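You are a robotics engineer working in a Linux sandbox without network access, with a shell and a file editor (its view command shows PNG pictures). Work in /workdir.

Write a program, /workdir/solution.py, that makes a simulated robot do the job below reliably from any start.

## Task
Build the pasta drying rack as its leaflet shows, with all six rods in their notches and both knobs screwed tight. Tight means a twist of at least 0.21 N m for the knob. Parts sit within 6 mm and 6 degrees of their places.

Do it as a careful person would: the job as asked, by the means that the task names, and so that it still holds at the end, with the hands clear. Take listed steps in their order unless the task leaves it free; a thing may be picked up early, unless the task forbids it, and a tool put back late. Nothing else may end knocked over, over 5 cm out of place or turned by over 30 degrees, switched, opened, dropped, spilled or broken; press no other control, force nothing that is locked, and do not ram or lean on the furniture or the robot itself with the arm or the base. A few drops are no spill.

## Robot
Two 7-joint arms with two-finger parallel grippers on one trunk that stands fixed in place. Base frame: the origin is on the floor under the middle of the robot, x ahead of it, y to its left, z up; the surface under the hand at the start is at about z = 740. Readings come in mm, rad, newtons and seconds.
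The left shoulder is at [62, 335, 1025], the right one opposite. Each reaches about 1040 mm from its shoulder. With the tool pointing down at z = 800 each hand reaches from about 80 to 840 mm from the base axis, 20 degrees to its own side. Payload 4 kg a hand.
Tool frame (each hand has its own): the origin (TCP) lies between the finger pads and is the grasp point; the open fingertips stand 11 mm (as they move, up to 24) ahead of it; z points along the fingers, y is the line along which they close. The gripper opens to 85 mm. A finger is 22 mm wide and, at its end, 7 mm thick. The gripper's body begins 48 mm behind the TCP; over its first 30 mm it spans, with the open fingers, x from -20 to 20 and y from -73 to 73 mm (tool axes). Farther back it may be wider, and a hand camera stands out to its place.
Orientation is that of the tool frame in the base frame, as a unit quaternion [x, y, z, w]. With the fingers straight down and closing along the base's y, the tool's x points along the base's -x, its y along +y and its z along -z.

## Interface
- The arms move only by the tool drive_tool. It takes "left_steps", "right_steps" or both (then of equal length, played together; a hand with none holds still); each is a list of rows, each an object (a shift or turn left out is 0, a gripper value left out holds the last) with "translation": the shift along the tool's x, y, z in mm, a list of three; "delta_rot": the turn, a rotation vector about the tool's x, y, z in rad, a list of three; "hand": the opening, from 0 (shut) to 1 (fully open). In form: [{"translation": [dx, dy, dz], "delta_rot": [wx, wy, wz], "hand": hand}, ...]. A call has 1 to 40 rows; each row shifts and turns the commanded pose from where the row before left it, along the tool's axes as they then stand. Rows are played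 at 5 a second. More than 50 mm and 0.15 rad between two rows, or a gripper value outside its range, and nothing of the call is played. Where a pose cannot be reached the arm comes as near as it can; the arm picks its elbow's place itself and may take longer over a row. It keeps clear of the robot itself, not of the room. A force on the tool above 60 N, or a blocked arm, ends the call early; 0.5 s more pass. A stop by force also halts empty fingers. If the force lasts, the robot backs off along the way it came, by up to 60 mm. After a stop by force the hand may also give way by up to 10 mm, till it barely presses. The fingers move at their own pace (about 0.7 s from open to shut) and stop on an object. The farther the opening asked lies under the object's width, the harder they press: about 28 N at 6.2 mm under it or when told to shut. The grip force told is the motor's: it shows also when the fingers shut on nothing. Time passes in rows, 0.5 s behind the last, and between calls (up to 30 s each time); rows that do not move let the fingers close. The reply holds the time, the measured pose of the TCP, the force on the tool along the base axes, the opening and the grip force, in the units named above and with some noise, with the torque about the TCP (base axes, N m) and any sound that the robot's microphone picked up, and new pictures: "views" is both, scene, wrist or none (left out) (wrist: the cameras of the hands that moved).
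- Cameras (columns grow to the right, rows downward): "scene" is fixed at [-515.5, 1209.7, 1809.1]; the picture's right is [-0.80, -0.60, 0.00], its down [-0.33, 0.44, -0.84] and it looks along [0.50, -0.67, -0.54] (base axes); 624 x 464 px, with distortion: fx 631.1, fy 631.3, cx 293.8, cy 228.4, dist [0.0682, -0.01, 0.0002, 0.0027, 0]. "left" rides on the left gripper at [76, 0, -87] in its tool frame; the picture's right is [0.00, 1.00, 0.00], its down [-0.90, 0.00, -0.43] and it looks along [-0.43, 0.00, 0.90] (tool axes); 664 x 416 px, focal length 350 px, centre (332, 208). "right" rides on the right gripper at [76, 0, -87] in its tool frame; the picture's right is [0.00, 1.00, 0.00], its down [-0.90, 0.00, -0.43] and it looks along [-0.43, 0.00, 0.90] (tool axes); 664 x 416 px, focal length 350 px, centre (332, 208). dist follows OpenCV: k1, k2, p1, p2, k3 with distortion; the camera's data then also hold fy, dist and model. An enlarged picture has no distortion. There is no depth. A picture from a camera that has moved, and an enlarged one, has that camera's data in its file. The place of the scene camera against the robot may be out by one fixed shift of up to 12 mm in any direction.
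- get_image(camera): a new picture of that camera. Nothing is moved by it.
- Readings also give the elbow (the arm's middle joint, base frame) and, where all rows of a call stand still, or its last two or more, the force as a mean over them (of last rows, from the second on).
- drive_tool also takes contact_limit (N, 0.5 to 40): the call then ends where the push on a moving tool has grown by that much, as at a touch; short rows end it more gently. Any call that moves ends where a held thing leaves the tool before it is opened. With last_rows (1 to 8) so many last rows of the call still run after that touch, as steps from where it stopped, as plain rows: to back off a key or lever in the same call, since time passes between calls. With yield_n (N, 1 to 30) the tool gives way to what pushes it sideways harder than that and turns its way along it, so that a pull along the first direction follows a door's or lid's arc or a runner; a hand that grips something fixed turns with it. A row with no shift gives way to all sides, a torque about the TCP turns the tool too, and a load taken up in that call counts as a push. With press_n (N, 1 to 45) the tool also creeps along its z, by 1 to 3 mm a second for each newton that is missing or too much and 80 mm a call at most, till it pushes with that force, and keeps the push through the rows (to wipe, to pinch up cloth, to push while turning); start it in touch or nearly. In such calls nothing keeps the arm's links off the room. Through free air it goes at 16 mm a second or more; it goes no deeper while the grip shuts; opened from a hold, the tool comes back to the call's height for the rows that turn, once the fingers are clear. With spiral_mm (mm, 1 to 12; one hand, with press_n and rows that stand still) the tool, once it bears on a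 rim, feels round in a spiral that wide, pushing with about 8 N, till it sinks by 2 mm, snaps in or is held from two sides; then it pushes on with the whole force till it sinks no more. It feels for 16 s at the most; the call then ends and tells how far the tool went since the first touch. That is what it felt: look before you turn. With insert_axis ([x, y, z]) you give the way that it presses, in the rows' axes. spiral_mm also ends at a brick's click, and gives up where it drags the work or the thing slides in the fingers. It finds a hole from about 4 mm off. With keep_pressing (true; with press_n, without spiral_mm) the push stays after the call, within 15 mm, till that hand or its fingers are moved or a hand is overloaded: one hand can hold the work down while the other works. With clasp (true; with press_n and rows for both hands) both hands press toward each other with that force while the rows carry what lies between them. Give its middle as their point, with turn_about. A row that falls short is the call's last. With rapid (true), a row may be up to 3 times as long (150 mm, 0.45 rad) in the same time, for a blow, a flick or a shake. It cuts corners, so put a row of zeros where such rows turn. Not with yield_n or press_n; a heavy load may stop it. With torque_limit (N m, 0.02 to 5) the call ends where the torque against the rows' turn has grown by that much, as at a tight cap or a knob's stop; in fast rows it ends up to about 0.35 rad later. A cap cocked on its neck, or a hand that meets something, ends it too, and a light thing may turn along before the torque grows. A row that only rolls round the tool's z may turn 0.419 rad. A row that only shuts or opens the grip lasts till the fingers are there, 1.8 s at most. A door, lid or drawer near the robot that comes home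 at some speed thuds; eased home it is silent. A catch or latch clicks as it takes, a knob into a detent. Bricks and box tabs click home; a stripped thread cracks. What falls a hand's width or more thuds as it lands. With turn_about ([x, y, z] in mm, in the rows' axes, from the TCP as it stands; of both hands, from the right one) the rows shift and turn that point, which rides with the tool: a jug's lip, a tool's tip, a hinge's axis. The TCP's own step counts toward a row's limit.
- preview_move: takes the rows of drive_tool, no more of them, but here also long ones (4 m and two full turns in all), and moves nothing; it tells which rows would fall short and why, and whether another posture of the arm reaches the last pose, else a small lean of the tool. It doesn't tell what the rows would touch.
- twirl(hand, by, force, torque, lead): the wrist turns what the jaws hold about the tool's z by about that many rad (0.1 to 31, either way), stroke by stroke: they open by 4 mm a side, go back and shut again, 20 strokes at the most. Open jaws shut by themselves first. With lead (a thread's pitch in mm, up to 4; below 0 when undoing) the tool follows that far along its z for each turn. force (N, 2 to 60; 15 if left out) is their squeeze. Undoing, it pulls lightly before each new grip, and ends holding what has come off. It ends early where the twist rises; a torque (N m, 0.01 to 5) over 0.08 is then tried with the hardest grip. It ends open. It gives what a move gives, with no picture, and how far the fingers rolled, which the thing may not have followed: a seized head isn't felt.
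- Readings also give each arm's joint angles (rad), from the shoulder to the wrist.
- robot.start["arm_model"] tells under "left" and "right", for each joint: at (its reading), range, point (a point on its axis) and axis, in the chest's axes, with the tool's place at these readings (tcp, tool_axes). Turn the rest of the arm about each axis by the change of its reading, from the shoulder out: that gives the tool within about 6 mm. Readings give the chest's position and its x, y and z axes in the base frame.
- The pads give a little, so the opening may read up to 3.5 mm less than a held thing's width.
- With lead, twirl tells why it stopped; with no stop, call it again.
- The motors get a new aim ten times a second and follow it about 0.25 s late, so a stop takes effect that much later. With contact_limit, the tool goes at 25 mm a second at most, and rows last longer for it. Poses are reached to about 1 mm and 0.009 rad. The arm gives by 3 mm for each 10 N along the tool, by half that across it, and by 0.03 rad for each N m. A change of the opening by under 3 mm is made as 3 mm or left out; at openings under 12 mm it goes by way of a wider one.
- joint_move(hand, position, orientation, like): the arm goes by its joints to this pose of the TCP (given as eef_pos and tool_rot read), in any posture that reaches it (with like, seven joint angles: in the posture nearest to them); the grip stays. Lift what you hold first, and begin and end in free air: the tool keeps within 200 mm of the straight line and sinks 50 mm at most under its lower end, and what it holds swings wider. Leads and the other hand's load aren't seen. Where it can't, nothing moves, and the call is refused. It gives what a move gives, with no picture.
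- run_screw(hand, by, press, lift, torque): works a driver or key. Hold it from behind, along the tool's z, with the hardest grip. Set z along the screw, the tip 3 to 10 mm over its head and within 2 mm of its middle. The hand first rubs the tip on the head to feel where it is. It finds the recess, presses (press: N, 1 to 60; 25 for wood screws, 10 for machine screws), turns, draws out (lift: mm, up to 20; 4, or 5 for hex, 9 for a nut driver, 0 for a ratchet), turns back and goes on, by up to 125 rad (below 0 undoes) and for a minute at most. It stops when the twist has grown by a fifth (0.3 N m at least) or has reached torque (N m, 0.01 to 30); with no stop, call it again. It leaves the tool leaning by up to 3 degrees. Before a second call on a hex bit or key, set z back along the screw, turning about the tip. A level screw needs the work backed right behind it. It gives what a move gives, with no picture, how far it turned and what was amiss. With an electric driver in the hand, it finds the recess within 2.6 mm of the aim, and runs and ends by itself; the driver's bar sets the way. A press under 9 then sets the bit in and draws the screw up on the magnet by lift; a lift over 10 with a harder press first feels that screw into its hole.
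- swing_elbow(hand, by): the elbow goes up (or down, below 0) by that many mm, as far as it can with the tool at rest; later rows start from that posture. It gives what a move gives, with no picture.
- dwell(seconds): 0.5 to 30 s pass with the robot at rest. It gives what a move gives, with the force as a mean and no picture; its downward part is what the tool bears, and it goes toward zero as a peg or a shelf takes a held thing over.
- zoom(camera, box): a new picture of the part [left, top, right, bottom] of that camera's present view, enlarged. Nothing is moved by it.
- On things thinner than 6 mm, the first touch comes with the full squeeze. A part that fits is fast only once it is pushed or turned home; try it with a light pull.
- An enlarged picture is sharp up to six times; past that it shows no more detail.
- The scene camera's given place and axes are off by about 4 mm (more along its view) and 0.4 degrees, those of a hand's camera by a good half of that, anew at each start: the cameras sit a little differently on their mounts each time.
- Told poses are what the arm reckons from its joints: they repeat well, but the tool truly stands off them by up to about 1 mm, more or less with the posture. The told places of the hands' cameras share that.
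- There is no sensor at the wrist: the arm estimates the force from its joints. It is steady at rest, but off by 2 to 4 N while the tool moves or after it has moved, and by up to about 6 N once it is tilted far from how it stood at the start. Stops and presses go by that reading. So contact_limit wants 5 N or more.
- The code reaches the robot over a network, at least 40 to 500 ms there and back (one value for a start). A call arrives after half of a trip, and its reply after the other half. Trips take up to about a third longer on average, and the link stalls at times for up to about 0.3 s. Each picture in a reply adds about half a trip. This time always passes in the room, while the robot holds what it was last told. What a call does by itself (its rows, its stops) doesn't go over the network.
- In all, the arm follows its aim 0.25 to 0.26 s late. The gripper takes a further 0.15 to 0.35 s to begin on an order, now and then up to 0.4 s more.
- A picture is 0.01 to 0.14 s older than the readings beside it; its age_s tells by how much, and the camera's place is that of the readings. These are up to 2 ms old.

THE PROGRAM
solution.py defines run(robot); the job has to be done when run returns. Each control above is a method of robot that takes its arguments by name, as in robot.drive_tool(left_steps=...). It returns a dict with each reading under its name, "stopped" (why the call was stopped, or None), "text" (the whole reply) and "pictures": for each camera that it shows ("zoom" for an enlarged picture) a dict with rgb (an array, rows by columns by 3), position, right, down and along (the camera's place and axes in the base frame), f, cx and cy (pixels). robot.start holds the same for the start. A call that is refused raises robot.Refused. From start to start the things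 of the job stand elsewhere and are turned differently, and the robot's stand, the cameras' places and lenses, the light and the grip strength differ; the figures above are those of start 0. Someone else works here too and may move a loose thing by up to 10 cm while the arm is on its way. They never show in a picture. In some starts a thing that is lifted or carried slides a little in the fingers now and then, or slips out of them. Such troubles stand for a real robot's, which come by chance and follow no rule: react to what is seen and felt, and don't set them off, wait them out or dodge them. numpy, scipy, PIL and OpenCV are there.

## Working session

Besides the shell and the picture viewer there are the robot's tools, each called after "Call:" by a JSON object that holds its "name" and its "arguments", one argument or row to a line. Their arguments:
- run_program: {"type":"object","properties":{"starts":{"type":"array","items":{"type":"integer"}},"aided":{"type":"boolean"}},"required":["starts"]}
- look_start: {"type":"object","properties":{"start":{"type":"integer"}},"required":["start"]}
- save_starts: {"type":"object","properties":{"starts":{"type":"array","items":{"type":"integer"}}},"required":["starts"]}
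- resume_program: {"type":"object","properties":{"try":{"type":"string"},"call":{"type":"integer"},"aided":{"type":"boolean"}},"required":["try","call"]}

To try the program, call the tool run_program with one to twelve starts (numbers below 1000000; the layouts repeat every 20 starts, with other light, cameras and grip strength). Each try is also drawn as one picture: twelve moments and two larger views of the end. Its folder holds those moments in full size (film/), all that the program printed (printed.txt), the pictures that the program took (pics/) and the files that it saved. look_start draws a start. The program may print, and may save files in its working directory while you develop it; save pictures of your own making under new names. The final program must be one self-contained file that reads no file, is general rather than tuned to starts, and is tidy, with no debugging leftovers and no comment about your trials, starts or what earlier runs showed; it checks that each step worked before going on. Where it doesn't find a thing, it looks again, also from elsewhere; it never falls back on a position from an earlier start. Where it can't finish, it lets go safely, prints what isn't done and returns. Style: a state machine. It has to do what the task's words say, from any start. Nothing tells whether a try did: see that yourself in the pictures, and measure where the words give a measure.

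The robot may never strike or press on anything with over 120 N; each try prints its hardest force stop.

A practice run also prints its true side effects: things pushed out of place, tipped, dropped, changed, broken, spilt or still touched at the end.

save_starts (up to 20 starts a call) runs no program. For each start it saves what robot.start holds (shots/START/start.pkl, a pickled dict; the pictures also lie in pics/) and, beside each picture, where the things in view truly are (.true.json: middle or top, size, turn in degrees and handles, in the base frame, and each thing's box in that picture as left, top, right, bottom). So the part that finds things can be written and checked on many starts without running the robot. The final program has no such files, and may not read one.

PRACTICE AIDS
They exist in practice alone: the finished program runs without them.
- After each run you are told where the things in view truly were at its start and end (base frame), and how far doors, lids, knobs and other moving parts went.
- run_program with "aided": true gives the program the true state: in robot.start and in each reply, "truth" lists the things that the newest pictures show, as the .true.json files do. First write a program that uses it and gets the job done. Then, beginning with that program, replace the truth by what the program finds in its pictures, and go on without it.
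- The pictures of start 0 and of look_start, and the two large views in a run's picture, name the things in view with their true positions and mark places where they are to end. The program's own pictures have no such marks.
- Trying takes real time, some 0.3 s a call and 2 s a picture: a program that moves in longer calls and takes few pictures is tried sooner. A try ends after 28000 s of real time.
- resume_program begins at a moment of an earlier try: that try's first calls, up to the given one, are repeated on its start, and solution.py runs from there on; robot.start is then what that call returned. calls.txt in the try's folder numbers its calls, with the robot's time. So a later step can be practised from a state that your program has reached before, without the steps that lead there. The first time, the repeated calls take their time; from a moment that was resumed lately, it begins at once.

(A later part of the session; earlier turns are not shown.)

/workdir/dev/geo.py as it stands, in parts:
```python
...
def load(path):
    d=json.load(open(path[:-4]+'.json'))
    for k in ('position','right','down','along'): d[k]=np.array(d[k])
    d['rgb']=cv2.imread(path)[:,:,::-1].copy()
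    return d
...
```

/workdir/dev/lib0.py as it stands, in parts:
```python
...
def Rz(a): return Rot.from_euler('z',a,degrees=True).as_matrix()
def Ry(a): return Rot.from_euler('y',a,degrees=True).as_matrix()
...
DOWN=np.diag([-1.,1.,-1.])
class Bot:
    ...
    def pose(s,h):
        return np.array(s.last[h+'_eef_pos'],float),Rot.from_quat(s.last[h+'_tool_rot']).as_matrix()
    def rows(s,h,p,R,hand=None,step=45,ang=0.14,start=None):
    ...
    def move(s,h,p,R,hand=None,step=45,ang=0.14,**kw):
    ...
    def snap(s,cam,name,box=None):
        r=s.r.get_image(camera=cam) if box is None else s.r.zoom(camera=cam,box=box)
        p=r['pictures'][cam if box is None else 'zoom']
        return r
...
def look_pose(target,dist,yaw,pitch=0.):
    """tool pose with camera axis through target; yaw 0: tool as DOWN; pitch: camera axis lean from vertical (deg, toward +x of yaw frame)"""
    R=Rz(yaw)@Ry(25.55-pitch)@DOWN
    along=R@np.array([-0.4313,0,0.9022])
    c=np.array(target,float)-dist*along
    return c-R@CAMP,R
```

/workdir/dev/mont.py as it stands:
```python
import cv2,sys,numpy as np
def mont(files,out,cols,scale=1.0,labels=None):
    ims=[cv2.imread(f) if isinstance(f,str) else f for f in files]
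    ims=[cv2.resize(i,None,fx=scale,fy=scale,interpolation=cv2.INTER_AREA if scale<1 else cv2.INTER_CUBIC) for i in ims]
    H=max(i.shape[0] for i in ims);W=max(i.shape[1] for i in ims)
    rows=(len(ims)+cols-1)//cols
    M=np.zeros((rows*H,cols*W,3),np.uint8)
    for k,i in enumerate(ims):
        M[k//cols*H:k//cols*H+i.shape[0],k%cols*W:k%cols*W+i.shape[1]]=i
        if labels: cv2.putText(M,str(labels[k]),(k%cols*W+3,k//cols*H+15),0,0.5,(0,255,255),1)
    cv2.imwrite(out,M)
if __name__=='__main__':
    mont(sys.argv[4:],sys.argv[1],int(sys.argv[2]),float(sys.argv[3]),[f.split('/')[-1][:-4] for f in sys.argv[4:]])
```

View /workdir/dev/m1.png

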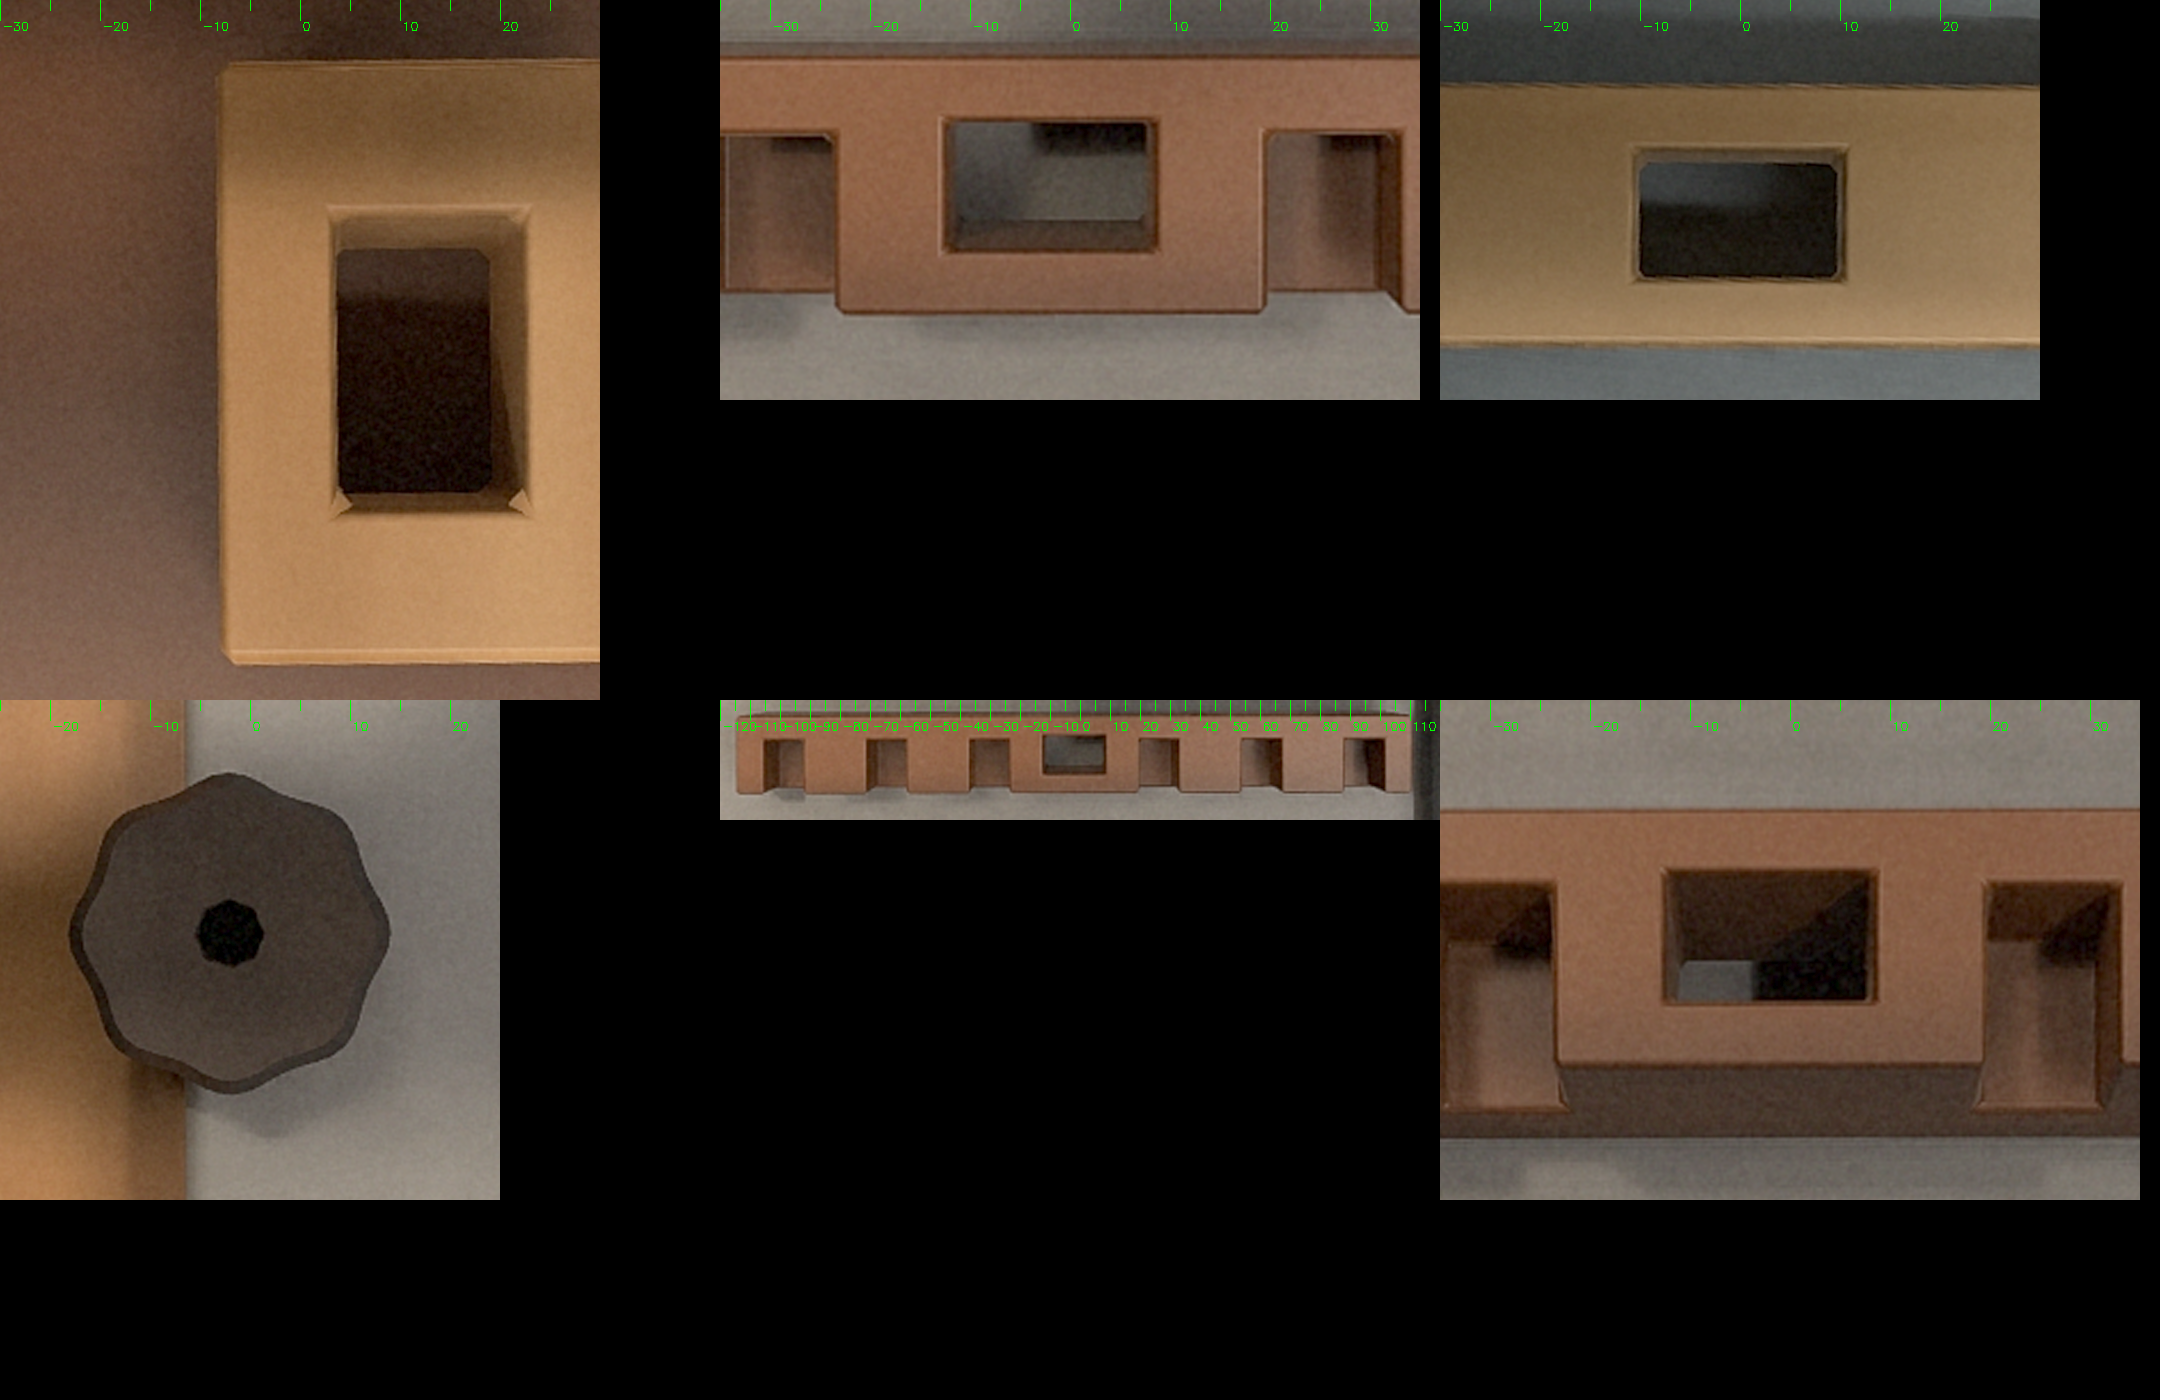

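```bash
cd /workdir; python3 - <<'E'
import pickle,numpy as np
from scipy.spatial.transform import Rotation as Rot
np.set_printoptions(precision=3,suppress=True,linewidth=200)
for i in range(0,20,2):
    s=pickle.load(open(f'shots/{i}/start.pkl','rb'))
    o=[]
    for h in ('left','right'):
        c=s['pictures'][h]; R=Rot.from_quat(s[h+'_tool_rot']).as_matrix()
        o.append((c['f'],c['cx'],c['cy'],c.get('dist'),c['rgb'].shape,np.round(R.T@(c['position']-s[h+'_eef_pos']),1),R.T@c['along']))
    print(i,*o[0],'|',*o[1], s['arm_model']['left']['point'][0])
E
cat dev/lib0.py > solution.py; cat >> solution.py <<'E'
def run(robot):
    b=Bot(robot)
    def Z(cam,s=2,cx=332,cy=208):
        b.snap(cam,'',[cx-332/s,cy-208/s,cx+332/s,cy+208/s])
    # start 7: knob 287,303,755 on side
    for tgt,d,yaw,pitch,z in [([287,303,755],200,0,0,4),([287,303,755],180,0,-30,4),([287,303,755],180,90,-30,4),([287,303,755],180,90,25,4),([330,377,764],180,0,25,2.5),([442,476,765],180,90,40,2.5)]:
        p,R=look_pose(tgt,d,yaw,pitch)
        b.move('left',p,R)
        Z('left',z)
    b.move('left',[420,100,1000],Rz(0)@DOWN)
    p,R=look_pose([420,60,1050],300,90,75)
    b.move('right',[450,-300,1050],Rz(90)@DOWN)
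    b.move('right',p,R)
    b.snap('right','')
    r=robot.drive_tool(left_steps=[{'hand':0.3}]); print(r['text'])
    b.last=r
    b.snap('right','')
    b.snap('left','')
    b.move('left',[420,100,1000],Rz(90)@DOWN)
    b.snap('right','')
    r=robot.preview_move(left_steps=[{'translation':[0,600,0]}]); print(r)
    r=robot.preview_move(left_steps=[{'translation':[0,10,0]}]); print(r)
    r=robot.preview_move(left_steps=[{'delta_rot':[0,0,-3]},{'delta_rot':[0,0,-2]}]); print(r)
    for tgt,d,yaw,pitch,z in [([450,-190,764],250,90,45,1.5),([428,14,780],220,90,45,2.0)]:
        p,R=look_pose(tgt,d,yaw,pitch)
        b.move('right',p,R)
        Z('right',z)
E
```

```text
0 349.9 332.0 208.0 None (416, 664, 3) [ 76.1  -0.2 -87.1] [-0.43  -0.     0.903] | 349.9 332.0 208.0 None (416, 664, 3) [ 75.4  -0.3 -87.1] [-0.429 -0.001  0.903] [60.0, 330.0, -128.4]
2 349.9 332.0 208.0 None (416, 664, 3) [ 76.1  -0.4 -86.7] [-0.43   0.     0.903] | 349.9 332.0 208.0 None (416, 664, 3) [ 75.3  -0.1 -86.9] [-0.431 -0.     0.902] [60.0, 330.0, -128.4]
4 349.9 332.0 208.0 None (416, 664, 3) [ 75.7  -0.6 -87. ] [-0.429 -0.001  0.903] | 349.9 332.0 208.0 None (416, 664, 3) [ 75.   -0.1 -86.9] [-0.428  0.001  0.904] [60.0, 330.0, -128.4]
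6 349.9 332.0 208.0 None (416, 664, 3) [ 76.1   0.3 -87.1] [-0.43   0.002  0.903] | 349.9 332.0 208.0 None (416, 664, 3) [ 75.9  -0.5 -86.7] [-0.43   0.002  0.903] [60.0, 330.0, -128.4]
8 349.9 332.0 208.0 None (416, 664, 3) [ 76.1   0.5 -87.1] [-0.431 -0.001  0.902] | 349.9 332.0 208.0 None (416, 664, 3) [ 76.   -0.3 -86.7] [-0.431 -0.     0.902] [60.0, 330.0, -128.4]
10 349.9 332.0 208.0 None (416, 664, 3) [ 75.5   0.5 -87.1] [-0.431 -0.001  0.902] | 349.9 332.0 208.0 None (416, 664, 3) [ 75.9  -0.1 -86.6] [-0.432  0.     0.902] [60.0, 330.0, -128.4]
12 349.9 332.0 208.0 None (416, 664, 3) [ 75.8  -0.6 -87.1] [-0.431 -0.001  0.902] | 349.9 332.0 208.0 None (416, 664, 3) [ 75.5  -0.1 -86.7] [-0.43   0.     0.903] [60.0, 330.0, -128.4]
14 349.9 332.0 208.0 None (416, 664, 3) [ 75.7   0.9 -87.2] [-0.43  -0.001  0.903] | 349.9 332.0 208.0 None (416, 664, 3) [ 76.3  -0.3 -86.9] [-0.431  0.001  0.902] [60.0, 330.0, -128.4]
16 349.9 332.0 208.0 None (416, 664, 3) [ 75.8   0.3 -87. ] [-0.431 -0.002  0.902] | 349.9 332.0 208.0 None (416, 664, 3) [ 76.    0.1 -86.9] [-0.431 -0.001  0.902] [60.0, 330.0, -128.4]
18 349.9 332.0 208.0 None (416, 664, 3) [ 76.   -0.3 -86.8] [-0.43   0.001  0.903] | 349.9 332.0 208.0 None (416, 664, 3) [ 75.7  -0.4 -86.9] [-0.429  0.     0.903] [60.0, 330.0, -128.4]
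```

Call:
{"name": "run_program", "arguments": {
  "starts": [7],
  "aided": true
}}

```text
start 7: the program ran to its end; ended at 33 s after 28 calls; force stops 0; side effects: none; picture: runs/005_start7/film.png
truly, at the start (base frame, mm): rack base middle [432.0, 129.0, 767.0], turned -94.0 degrees; post middle [437.0, 346.0, 764.0], turned 89.0 degrees; notched arm middle [442.0, 476.0, 761.0], turned -91.0 degrees; keeper strip middle [487.0, -195.0, 763.0], turned 178.0 degrees; post middle [438.0, 408.0, 764.0], turned 89.0 degrees; notched arm middle [383.0, 559.0, 761.0], turned 111.0 degrees; keeper strip middle [532.0, -197.0, 763.0], turned 178.0 degrees; rod middle [258.0, -189.0, 764.0], turned -92.0 degrees; rod middle [295.0, -190.0, 764.0], turned -92.0 degrees; rod middle [332.0, -191.0, 764.0], turned -92.0 degrees; rod middle [369.0, -192.0, 764.0], turned -92.0 degrees; rod middle [406.0, -193.0, 764.0], turned -92.0 degrees; rod middle [443.0, -194.0, 764.0], turned -92.0 degrees; knob middle [287.0, 303.0, 755.0], turned -180.0 degrees; knob middle [250.0, 452.0, 760.0], turned -17.0 degrees; pasta rack leaflet middle [719.0, 215.0, 873.0], turned -82.0 degrees
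truly, at the end (base frame, mm): rack base middle [432.0, 129.0, 767.0], turned -94.0 degrees; post middle [437.0, 346.0, 764.0], turned 89.0 degrees; notched arm middle [442.0, 476.0, 761.0], turned -91.0 degrees; keeper strip middle [487.0, -195.0, 763.0], turned 178.0 degrees; post middle [438.0, 408.0, 764.0], turned 89.0 degrees; notched arm middle [383.0, 559.0, 761.0], turned 111.0 degrees; keeper strip middle [532.0, -197.0, 763.0], turned 178.0 degrees; rod middle [258.0, -189.0, 764.0], turned -92.0 degrees; rod middle [295.0, -190.0, 764.0], turned -92.0 degrees; rod middle [332.0, -191.0, 764.0], turned -92.0 degrees; rod middle [369.0, -192.0, 764.0], turned -92.0 degrees; rod middle [406.0, -193.0, 764.0], turned -92.0 degrees; rod middle [443.0, -194.0, 764.0], turned -92.0 degrees; knob middle [287.0, 303.0, 755.0], turned -180.0 degrees; knob middle [250.0, 452.0, 760.0], turned -17.0 degrees; rod board middle [399.0, -193.0, 753.0], turned -92.0 degrees
ze': [280.0, 170.0, 54.0], 'yaw': -94.0, 'tilt': 0, 'foot_top_z': [740.0, 794.0]}, {'name': 'post', 'centre': [437.0, 346.0, 764.0], 'size': [18.0, 28.0, 224.0], 'yaw': 89.0, 'tilt': 90, 'foot_top_z': [750.0, 778.0]}, {'name': 'notched arm', 'centre': [442.0, 476.0, 761.0], 'size': [26.0, 224.0, 22.0], 'yaw': -91.0, 'tilt': 0, 'foot_top_z': [750.0, 772.0]}, {'name': 'keeper strip', 'centre': [487.0, -195.0, 763.0], 'size': [26.0, 224.0, 10.0], 'yaw': 178.0, 'tilt': 0, 'foot_top_z': [758.0, 768.0]}, {'name': 'post', 'centre': [438.0, 408.0, 764.0], 'size': [18.0, 28.0, 224.0], 'yaw': 89.0, 'tilt': 90, 'foot_top_z': [750.0, 778.0]}, {'name': 'notched arm', 'centre': [383.0, 559.0, 761.0], 'size': [26.0, 224.0, 22.0], 'yaw': 111.0, 'tilt': 0, 'foot_top_z': [750.0, 772.0]}, {'name': 'keeper strip', 'centre':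 [532.0, -197.0, 763.0], 'size': [26.0, 224.0, 10.0], 'yaw': 178.0, 'tilt': 0, 'foot_top_z': [758.0, 768.0]}, {'name': 'rod', 'centre': [258.0, -189.0, 764.0], 'size': [236.0, 12.0, 12.0], 'yaw': -92.0, 'tilt': 11, 'foot_top_z': [757.0, 771.0]}, {'name': 'rod', 'centre': [295.0, -190.0, 764.0], 'size': [236.0, 12.0, 12.0], 'yaw': -92.0, 'tilt': 11, 'foot_top_z': [757.0, 771.0]}, {'name': 'rod', 'centre': [332.0, -191.0, 764.0], 'size': [236.0, 12.0, 12.0], 'yaw': -92.0, 'tilt': 11, 'foot_top_z': [757.0, 771.0]}, {'name': 'rod', 'centre': [369.0, -192.0, 764.0], 'size': [236.0, 12.0, 12.0], 'yaw': -92.0, 'tilt': 11, 'foot_top_z': [757.0, 771.0]}, {'name': 'rod', 'centre': [406.0, -193.0, 764.0], 'size': [236.0, 12.0, 12.0], 'yaw': -92.0, 'tilt': 11, 'foot_top_z': [757.0, 771.0]}, {'name': 'rod', 'centre': [443.0, -194.0, 764.0], 'size': [236.0, 12.0, 12.0], 'yaw': -92.0, 'tilt': 11, 'foot_top_z': [757.0, 771.0]}, {'name': 'knob', 'centre': [287.0, 303.0, 755.0], 'size': [32.0, 32.0, 20.0], 'yaw': -180.0, 'tilt': 90, 'foot_top_z': [734.0, 776.0]}, {'name': 'knob', 'centre': [250.0, 452.0, 760.0], 'size': [32.0, 32.0, 20.0], 'yaw': -17.0, 'tilt': 0, 'foot_top_z': [750.0, 770.0]}, {'name': 'pasta rack leaflet', 'centre': [719.0, 215.0, 873.0], 'size': [420.0, 193.0, 265.0], 'yaw': -82.0, 'tilt': 0, 'foot_top_z': [740.0, 1005.0]}], 'pictures': {}}
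right move [ 450. -266.  884.] err [-0.4  1.2 -1.4] [0.005 0.009 0.006] stop None t 30.6 q [0.321, 0.485, 0.593, 1.97, -0.74, 1.0, -0.848] F [0.9, 1.1, -0.5]
right move [428. -41. 879.] err [ 0.7  0.5 -0.6] [-0.    -0.007 -0.003] stop None t 32.8 q [0.838, 0.517, 0.518, 1.906, -0.806, 0.817, -1.386] F [1.0, -2.5, 0.4]
```

```bash
cd /workdir; sed "s/'truth': .*//" runs/005_start7/printed.txt | cut -c1-700; python3 dev/mont.py dev/m1.png 3 1 $(ls runs/005_start7/pics/*.png | grep -v 000_)
```

```text
left move [318. 303. 844.] err [-1.   0.5  0.3] [ 0.001 -0.002 -0.004] stop None t 2.1 q [-0.223, 0.59, -0.407, 1.998, 0.173, 1.049, 2.854] F [0.9, -1.1, -0.4]
left move [348. 303. 799.] err [ 0.9 -0.7  0. ] [-0.002  0.     0.004] stop None t 3.5 q [-0.201, 1.117, -0.445, 1.47, 0.215, 1.599, 2.808] F [2.5, -3.0, -0.8]
left move [287. 364. 799.] err [ 0.  -0.2  0.4] [ 0.005  0.001 -0.001] stop None t 6.6 q [-1.19, 0.958, -0.396, 2.107, -0.346, 0.922, 2.721] F [1.2, -0.3, -1.9]
left move [287. 302. 830.] err [ 0.6  0.5 -0.5] [-0.004 -0.003  0.008] stop None t 9.0 q [0.136, 0.264, 0.044, 2.494, -0.061, 0.38, 1.525] F [-0.8, 1.5, 0.1]
left move [329. 377. 839.] err [-0.1  0.1  0.5] [ 0.002  0.002 -0.008] stop None t 12.1 q [-0.567, 0.354, -0.49, 2.328, 0.335, 0.532, 2.96] F [1.2, -0.3, 0.7]
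left move [442. 456. 838.] err [-0.9 -0.1 -0.8] [0.003 0.    0.004] stop None t 15.3 q [-0.051, 0.504, 0.106, 2.023, 0.353, 0.613, 1.421] F [-2.0, 0.1, -1.4]
left move [ 420.  100. 1000.] err [-0.8 -0.8  0.3] [0.002 0.    0.002] stop None t 18.3 q [0.195, 0.375, -0.524, 1.602, 0.197, 1.218, 2.382] F [0.8, 0.5, -1.0]
right move [ 450. -300. 1050.] err [ 0.   0.5 -0.3] [ 0.003 -0.006  0.006] stop None t 21.3 q [0.559, 0.225, 0.607, 1.627, -0.126, 1.335, -1.499] F [1.4, 0.5, 0.5]
right move [ 420. -114. 1129.] err [ 1.  -0.9  2.1] [-0.008  0.001 -0.003] stop None t 23.2 q [0.377, 0.155, 0.511, 1.785, -0.941, 1.454, -1.206] F [0.2, -1.8, 0.8]
clock: 25.3
left_eef_pos: [419.3, 100.5, 1000.8]
left_tool_rot: [0.0, 1.0, 0.001, 0.0]
left_contact_force: [0.4, 0.0, -1.0]
left_mean force: [0.38, -0.04, -0.99]
left_torque: [0.01, 0.17, 0.01]
left_grip_width: 25.2
left_finger_force: 0.1
left_joint angles: [0.194, 0.374, -0.524, 1.604, 0.197, 1.218, 2.386]
left_elbow: [209.0, 307.2, 1418.1]
right_eef_pos: [420.9, -115.6, 1130.7]
right_tool_rot: [-0.64, 0.644, 0.294, 0.299]
right_contact_force: [0.3, -1.9, 0.9]
right_mean force: [0.34, -1.99, 0.97]
right_torque: [-0.04, 0.0, 0.25]
right_grip_width: 85.3
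right_finger_force: 0.0
right_joint angles: [0.375, 0.157, 0.511, 1.787, -0.941, 1.454, -1.203]
right_elbow: [126.0, -311.0, 1439.9]
left joints allow a turn about the tool's z of: [1.571, -6.283]
chest position: [-0.0, -0.2, 1024.8]
chest axes: [[1.0, 0.0, 0.0], [0.0, 1.0, 0.0], [0.0, 0.0, 1.0]]
left move [ 420.  100. 1000.] err [ 0.8 -0.5 -1.2] [ 0.004 -0.004 -0.003] stop None t 28.4 q [0.407, 0.34, -0.213, 1.609, 0.072, 1.201, 0.939] F [0.0, -1.1, -0.8]
{'stopped': None, 'text': "left hand would fall short: row 1 (row 1: the arm would meet the robot's body; short by 170.0 mm and 0.0 rad; another posture of the arm reaches the last pose)", 'left hand would fall short': "row 1 (row 1: the arm would meet the robot's body; short by 170.0 mm and 0.0 rad; another posture of the arm reaches the last pose)", 
{'stopped': None, 'text': 'every row is in reach', 'every row is in reach': '', 
{'stopped': None, 'text': 'every row is in reach', 'every row is in reach': '', 
right move [ 450. -266.  884.] err [-0.4  1.2 -1.4] [0.005 0.009 0.006] stop None t 30.6 q [0.321, 0.485, 0.593, 1.97, -0.74, 1.0, -0.848] F [0.9, 1.1, -0.5]
right move [428. -41. 879.] err [ 0.7  0.5 -0.6] [-0.    -0.007 -0.003] stop None t 32.8 q [0.838, 0.517, 0.518, 1.906, -0.806, 0.817, -1.386] F [1.0, -2.5, 0.4]
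```

View /workdir/dev/m1.png

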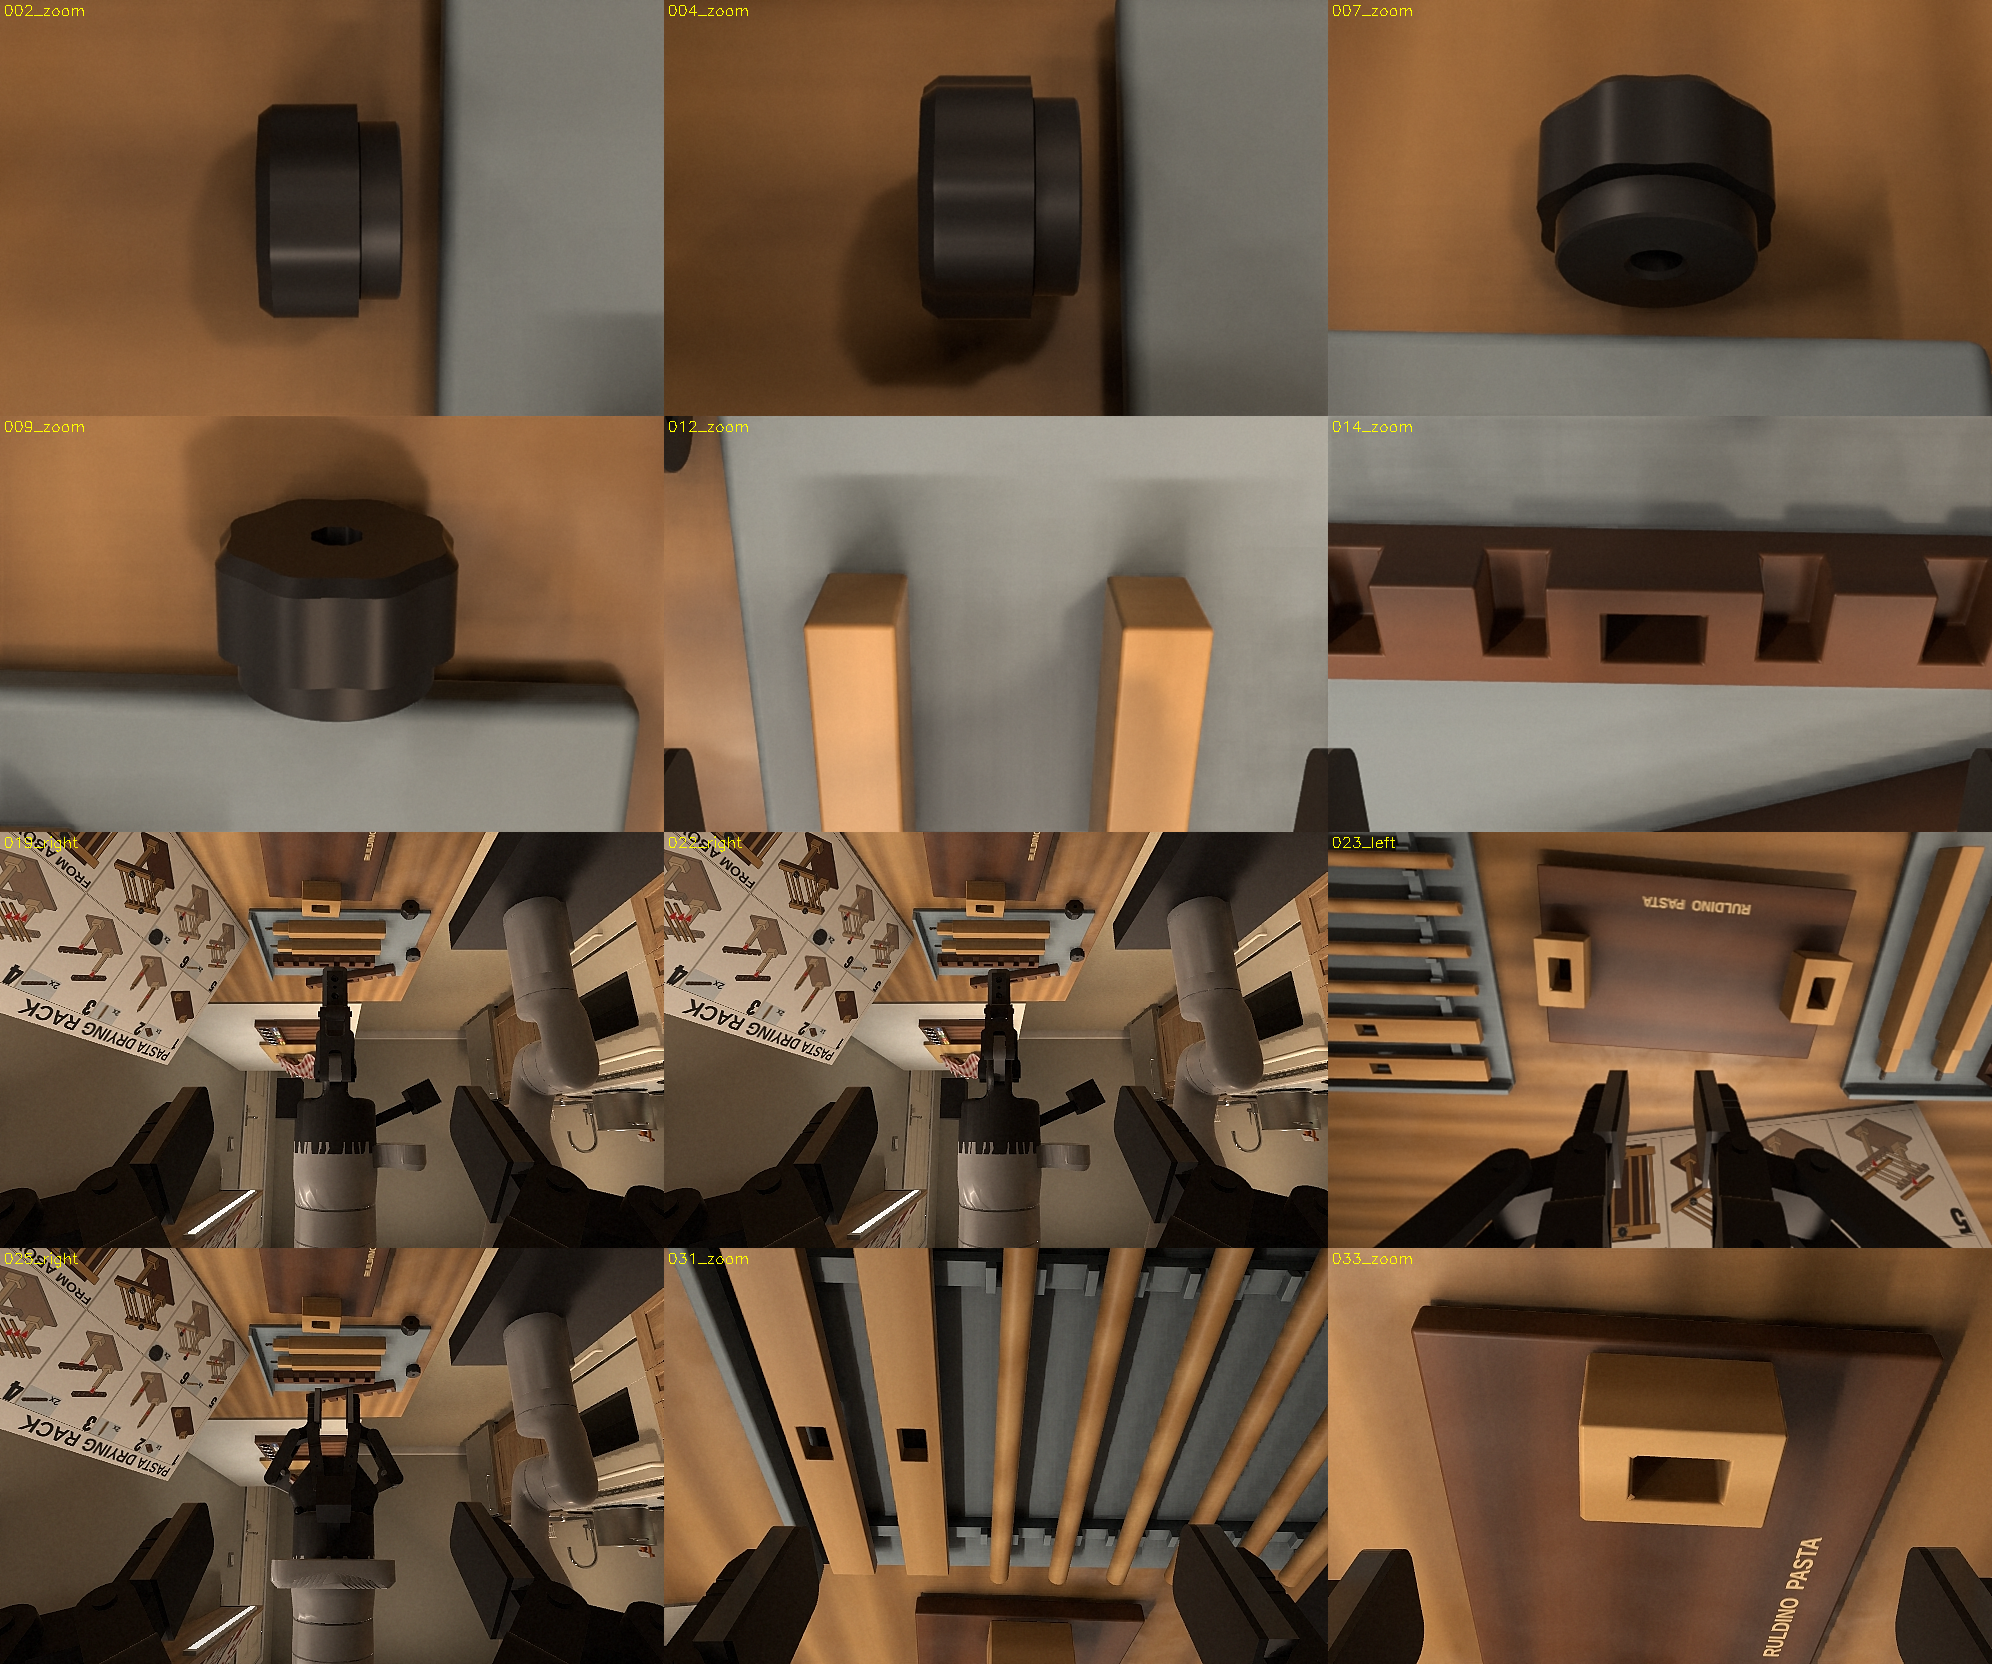

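```bash
cd /workdir; cat dev/lib0.py > solution.py; cat >> solution.py <<'E'
def run(robot):
    np.set_printoptions(precision=1,suppress=True,linewidth=200)
    b=Bot(robot); h='left'
    def err(tag,p,R):
        q,Q=b.pose(h); print(tag,q-p,1000*Rot.from_matrix(Q@R.T).as_rotvec(),b.last['clock'],b.last[h+'_contact_force'])
    def cam():
        r=robot.get_image(camera=h); c=r['pictures'][h]; q,Q=b.pose(h)
        print('  cam',np.round(Q.T@(c['position']-q),2).tolist(),np.round(Q.T@c['along'],4).tolist(),np.round(Q.T@c['right'],4).tolist())
    for p,R in [([430,200,950],Rz(30)@DOWN),([400,50,900],Rz(100)@Ry(40)@DOWN),([450,300,980],Rz(150)@DOWN)]:
        p=np.array(p,float)
        b.last=robot.drive_tool(left_steps=b.rows(h,p,R)); err('move',p,R)
        for k in range(2):
            b.last=robot.dwell(seconds=1); err('dwell',p,R)
        cam()
        for k in range(2):
            b.last=robot.drive_tool(left_steps=[{'translation':[0,0,0]}]); err('zero',p,R)
        for k in range(4):
            b.last=robot.drive_tool(left_steps=b.rows(h,p,R)+[{'translation':[0,0,0]}]); err('corr',p,R)
        cam()
        for k in range(4):
            b.last=robot.drive_tool(left_steps=[{'translation':(R.T@[0.3,0,0]).tolist()}]); err('+0.3x',p,R)
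        b.last=robot.drive_tool(left_steps=b.rows(h,p,R)); err('corr',p,R)
        for k in range(3):
            b.last=robot.drive_tool(left_steps=[{'translation':(R.T@[0,0,-2]).tolist()}]*4); err('-8z',p,R)
E
```

```text
(no output)
```

Call:
{"name": "run_program", "arguments": {
  "starts": [7],
  "aided": true
}}

```text
start 7: the program ran to its end; ended at 56 s after 57 calls; force stops 0; side effects: none; picture: runs/006_start7/film.png
truly, at the start (base frame, mm): rack base middle [432.0, 129.0, 767.0], turned -94.0 degrees; post middle [437.0, 346.0, 764.0], turned 89.0 degrees; notched arm middle [442.0, 476.0, 761.0], turned -91.0 degrees; keeper strip middle [487.0, -195.0, 763.0], turned 178.0 degrees; post middle [438.0, 408.0, 764.0], turned 89.0 degrees; notched arm middle [383.0, 559.0, 761.0], turned 111.0 degrees; keeper strip middle [532.0, -197.0, 763.0], turned 178.0 degrees; rod middle [258.0, -189.0, 764.0], turned -92.0 degrees; rod middle [295.0, -190.0, 764.0], turned -92.0 degrees; rod middle [332.0, -191.0, 764.0], turned -92.0 degrees; rod middle [369.0, -192.0, 764.0], turned -92.0 degrees; rod middle [406.0, -193.0, 764.0], turned -92.0 degrees; rod middle [443.0, -194.0, 764.0], turned -92.0 degrees; knob middle [287.0, 303.0, 755.0], turned -180.0 degrees; knob middle [250.0, 452.0, 760.0], turned -17.0 degrees; pasta rack leaflet middle [719.0, 215.0, 873.0], turned -82.0 degrees
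truly, at the end (base frame, mm): rack base middle [432.0, 129.0, 767.0], turned -94.0 degrees; post middle [437.0, 346.0, 764.0], turned 89.0 degrees; notched arm middle [442.0, 476.0, 761.0], turned -91.0 degrees; keeper strip middle [487.0, -195.0, 763.0], turned 178.0 degrees; post middle [438.0, 408.0, 764.0], turned 89.0 degrees; notched arm middle [383.0, 559.0, 761.0], turned 111.0 degrees; keeper strip middle [532.0, -197.0, 763.0], turned 178.0 degrees; rod middle [258.0, -189.0, 764.0], turned -92.0 degrees; rod middle [295.0, -190.0, 764.0], turned -92.0 degrees; rod middle [332.0, -191.0, 764.0], turned -92.0 degrees; rod middle [369.0, -192.0, 764.0], turned -92.0 degrees; rod middle [406.0, -193.0, 764.0], turned -92.0 degrees; rod middle [443.0, -194.0, 764.0], turned -92.0 degrees; knob middle [287.0, 303.0, 755.0], turned -180.0 degrees; knob middle [250.0, 452.0, 760.0], turned -17.0 degrees; post board middle [412.0, 447.0, 753.0], turned -91.0 degrees
 0.5 -1.6] 16.5 [-0.8, -2.6, -0.1]
-8z [  0.3  -0.6 -23.8] [ 1.9  0.5 -1.6] 17.8 [-0.7, -2.7, 1.0]
move [0.8 0.5 0.2] [-1.3  7.9  4.9] 20.4 [0.3, -1.1, -0.7]
dwell [-0.2  0.4  0.2] [-2.4  5.5  2.7] 21.9 [0.2, -1.3, -1.7]
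dwell [-0.2  0.3  0.2] [-2.4  5.5  2.7] 23.5 [0.1, -1.4, -1.7]
  cam [75.83, -0.42, -87.28] [-0.4283, 0.0005, 0.9036] [-0.0007, 1.0, -0.0009]
zero [-0.1  0.4  0.2] [-2.4  5.5  2.7] 24.4 [0.1, -1.4, -1.7]
zero [-0.2  0.4  0.2] [-2.4  5.5  2.7] 25.1 [0.1, -1.2, -1.6]
corr [-0.5 -0.3  0.5] [-4.1 -5.5 -2.4] 26.1 [0.6, -0.9, -1.9]
corr [ 0.6  0.  -0.3] [ 1.8 -1.4 -0.8] 27.0 [0.1, -1.4, -1.3]
corr [ 0.6  0.  -0.3] [ 1.8 -1.4 -0.8] 28.0 [0.2, -1.4, -1.4]
corr [-0.3 -0.2  0.9] [ 1.8 -1.4 -0.8] 28.9 [1.1, -0.1, -0.7]
  cam [75.69, -0.58, -86.74] [-0.4299, 0.0012, 0.9028] [0.0006, 1.0, -0.0011]
+0.3x [-0.2 -0.1  0.9] [ 1.8 -1.4 -0.8] 29.8 [1.1, -0.1, -0.7]
+0.3x [-0.2 -0.2  0.9] [ 1.8 -1.4 -0.8] 30.5 [1.1, -0.1, -0.7]
+0.3x [0.7 0.1 0.4] [ 2.7 -2.1  1.2] 31.3 [0.9, -0.1, 0.0]
+0.3x [0.6 0.  0.4] [ 1.8 -1.4 -0.8] 32.0 [0.9, -0.1, 0.0]
corr [ 0.5  0.2 -0.1] [-0.7  6.5  0.9] 32.8 [0.3, -0.4, -0.1]
-8z [-0.2  0.6 -7.5] [-0.7  6.5  0.9] 34.1 [0.8, -1.2, -0.7]
-8z [  0.    0.3 -16.1] [-0.7  6.5  0.9] 35.5 [1.5, 0.5, -0.7]
-8z [  0.3   0.2 -23.4] [-0.7  6.5  0.9] 36.8 [0.9, 1.3, -0.2]
move [-1.9  1.1 -0.7] [-11.2  -3.2   6. ] 39.4 [-0.2, -2.1, 0.8]
dwell [-1.8  0.9 -0.9] [-7.4 -4.2  3.6] 41.0 [-0.1, -2.1, 0.6]
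dwell [-1.8  0.9 -0.9] [-7.4 -4.2  3.6] 42.5 [-0.1, -2.1, 0.7]
  cam [76.29, -0.54, -86.95] [-0.4309, 0.0021, 0.9025] [0.0001, 1.0, -0.0022]
zero [-1.8  0.9 -0.9] [-7.4 -4.2  3.6] 43.4 [-0.1, -2.1, 0.7]
zero [-1.8  0.9 -0.9] [-7.4 -4.2  3.6] 44.1 [-0.1, -2.2, 0.7]
corr [-0.4  0.3 -0.2] [0.5 1.9 3.6] 45.1 [-0.5, -0.3, -0.5]
corr [ 0.4 -0.7  0. ] [ 0.5  1.9 -4.7] 46.0 [0.1, -0.3, 0.5]
corr [ 0.2 -0.2 -0.1] [ 3.3 -3.   1.6] 47.0 [0.4, -0.3, 0.9]
corr [-0.2  0.9  0.8] [-1.4  2.4  1.6] 47.9 [1.1, -0.2, -0.1]
  cam [76.29, -0.71, -86.91] [-0.4317, 0.0013, 0.902] [-0.0002, 0.9999, -0.0017]
+0.3x [-0.2  0.9  0.7] [1.  3.9 1.6] 48.8 [1.2, -0.1, 0.1]
+0.3x [ 0.4 -0.1  0.7] [1.  3.9 1.6] 49.5 [1.1, 0.3, -0.5]
+0.3x [1.1 0.7 0.5] [1.  3.9 1.6] 50.3 [1.3, 0.0, -0.8]
+0.3x [1.  0.6 0.5] [1.  3.9 1.6] 51.0 [1.2, 0.2, -0.9]
corr [-0.1  0.1 -0.1] [-4.  -7.2  1.6] 52.0 [1.3, -0.3, -0.8]
-8z [ 0.  -0.1 -8.4] [-3.5 -5.3  1.6] 53.4 [1.3, 0.3, -0.6]
-8z [  0.3  -0.2 -16.4] [-3.5 -5.3  1.6] 54.7 [1.6, 0.6, 0.3]
-8z [  0.4   0.6 -24.5] [-3.5 -5.3  1.6] 56.1 [1.1, 1.2, 1.3]
```

```bash
cd /workdir; cat $(ls -d runs/* | tail -1)/printed.txt
```

```text
move [-0.3  0.2  0. ] [ 0.   0.  -1.6] 1.4 [-0.5, 1.9, 2.6]
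dwell [ 0.2 -0.5 -0.1] [ 0.   0.  -1.6] 2.9 [-0.6, 1.4, 1.9]
dwell [ 0.2 -0.5 -0.1] [ 0.   0.  -1.6] 4.5 [-0.5, 1.4, 1.8]
  cam [75.04, -0.1, -87.1] [-0.4282, -0.0005, 0.9037] [-0.0005, 1.0, 0.0002]
zero [ 0.2 -0.5 -0.1] [ 0.   0.  -1.6] 5.3 [-0.6, 1.5, 1.9]
zero [ 0.3 -0.5 -0.1] [ 0.   0.  -1.6] 6.1 [-0.7, 1.4, 1.8]
corr [-0.4  0.4  0.1] [ 0.   0.  -1.6] 7.0 [-0.5, 1.5, 1.6]
corr [-0.4  0.3  0.1] [ 0.   0.  -1.6] 8.0 [-0.5, 1.5, 1.5]
corr [-0.1 -0.4  0.1] [1.9 0.5 6.6] 8.9 [-0.8, 0.8, 1.2]
corr [1.1 0.1 0.1] [ 1.9  0.5 -1.6] 9.9 [-0.7, 0.3, 1.2]
  cam [75.27, -0.0, -87.04] [-0.428, -0.0021, 0.9038] [-0.0011, 1.0, 0.0017]
+0.3x [1.1 0.1 0.1] [ 1.9  0.5 -1.6] 10.8 [-0.6, 0.3, 1.1]
+0.3x [1.1 0.1 0.2] [ 1.9  0.5 -1.6] 11.5 [-0.6, 0.4, 1.1]
+0.3x [1.8 0.6 0. ] [ 1.9  0.5 -1.6] 12.3 [-0.8, 0.0, 0.8]
+0.3x [ 1.7  0.5 -0.1] [ 1.9  0.5 -1.6] 13.0 [-0.8, -0.2, 0.8]
corr [ 0.4 -0.2 -0.2] [ 1.9  0.5 -1.6] 13.8 [-0.8, -0.5, 1.1]
-8z [ 0.  -0.2 -7.9] [ 1.9  0.5 -1.6] 15.1 [-0.5, -0.9, -0.2]
-8z [ -0.1  -0.4 -16.1] [ 1.9  0.5 -1.6] 16.5 [-0.8, -2.6, -0.1]
-8z [  0.3  -0.6 -23.8] [ 1.9  0.5 -1.6] 17.8 [-0.7, -2.7, 1.0]
move [0.8 0.5 0.2] [-1.3  7.9  4.9] 20.4 [0.3, -1.1, -0.7]
dwell [-0.2  0.4  0.2] [-2.4  5.5  2.7] 21.9 [0.2, -1.3, -1.7]
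dwell [-0.2  0.3  0.2] [-2.4  5.5  2.7] 23.5 [0.1, -1.4, -1.7]
  cam [75.83, -0.42, -87.28] [-0.4283, 0.0005, 0.9036] [-0.0007, 1.0, -0.0009]
zero [-0.1  0.4  0.2] [-2.4  5.5  2.7] 24.4 [0.1, -1.4, -1.7]
zero [-0.2  0.4  0.2] [-2.4  5.5  2.7] 25.1 [0.1, -1.2, -1.6]
corr [-0.5 -0.3  0.5] [-4.1 -5.5 -2.4] 26.1 [0.6, -0.9, -1.9]
corr [ 0.6  0.  -0.3] [ 1.8 -1.4 -0.8] 27.0 [0.1, -1.4, -1.3]
corr [ 0.6  0.  -0.3] [ 1.8 -1.4 -0.8] 28.0 [0.2, -1.4, -1.4]
corr [-0.3 -0.2  0.9] [ 1.8 -1.4 -0.8] 28.9 [1.1, -0.1, -0.7]
  cam [75.69, -0.58, -86.74] [-0.4299, 0.0012, 0.9028] [0.0006, 1.0, -0.0011]
+0.3x [-0.2 -0.1  0.9] [ 1.8 -1.4 -0.8] 29.8 [1.1, -0.1, -0.7]
+0.3x [-0.2 -0.2  0.9] [ 1.8 -1.4 -0.8] 30.5 [1.1, -0.1, -0.7]
+0.3x [0.7 0.1 0.4] [ 2.7 -2.1  1.2] 31.3 [0.9, -0.1, 0.0]
+0.3x [0.6 0.  0.4] [ 1.8 -1.4 -0.8] 32.0 [0.9, -0.1, 0.0]
corr [ 0.5  0.2 -0.1] [-0.7  6.5  0.9] 32.8 [0.3, -0.4, -0.1]
-8z [-0.2  0.6 -7.5] [-0.7  6.5  0.9] 34.1 [0.8, -1.2, -0.7]
-8z [  0.    0.3 -16.1] [-0.7  6.5  0.9] 35.5 [1.5, 0.5, -0.7]
-8z [  0.3   0.2 -23.4] [-0.7  6.5  0.9] 36.8 [0.9, 1.3, -0.2]
move [-1.9  1.1 -0.7] [-11.2  -3.2   6. ] 39.4 [-0.2, -2.1, 0.8]
dwell [-1.8  0.9 -0.9] [-7.4 -4.2  3.6] 41.0 [-0.1, -2.1, 0.6]
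dwell [-1.8  0.9 -0.9] [-7.4 -4.2  3.6] 42.5 [-0.1, -2.1, 0.7]
  cam [76.29, -0.54, -86.95] [-0.4309, 0.0021, 0.9025] [0.0001, 1.0, -0.0022]
zero [-1.8  0.9 -0.9] [-7.4 -4.2  3.6] 43.4 [-0.1, -2.1, 0.7]
zero [-1.8  0.9 -0.9] [-7.4 -4.2  3.6] 44.1 [-0.1, -2.2, 0.7]
corr [-0.4  0.3 -0.2] [0.5 1.9 3.6] 45.1 [-0.5, -0.3, -0.5]
corr [ 0.4 -0.7  0. ] [ 0.5  1.9 -4.7] 46.0 [0.1, -0.3, 0.5]
corr [ 0.2 -0.2 -0.1] [ 3.3 -3.   1.6] 47.0 [0.4, -0.3, 0.9]
corr [-0.2  0.9  0.8] [-1.4  2.4  1.6] 47.9 [1.1, -0.2, -0.1]
  cam [76.29, -0.71, -86.91] [-0.4317, 0.0013, 0.902] [-0.0002, 0.9999, -0.0017]
+0.3x [-0.2  0.9  0.7] [1.  3.9 1.6] 48.8 [1.2, -0.1, 0.1]
+0.3x [ 0.4 -0.1  0.7] [1.  3.9 1.6] 49.5 [1.1, 0.3, -0.5]
+0.3x [1.1 0.7 0.5] [1.  3.9 1.6] 50.3 [1.3, 0.0, -0.8]
+0.3x [1.  0.6 0.5] [1.  3.9 1.6] 51.0 [1.2, 0.2, -0.9]
corr [-0.1  0.1 -0.1] [-4.  -7.2  1.6] 52.0 [1.3, -0.3, -0.8]
-8z [ 0.  -0.1 -8.4] [-3.5 -5.3  1.6] 53.4 [1.3, 0.3, -0.6]
-8z [  0.3  -0.2 -16.4] [-3.5 -5.3  1.6] 54.7 [1.6, 0.6, 0.3]
-8z [  0.4   0.6 -24.5] [-3.5 -5.3  1.6] 56.1 [1.1, 1.2, 1.3]
```

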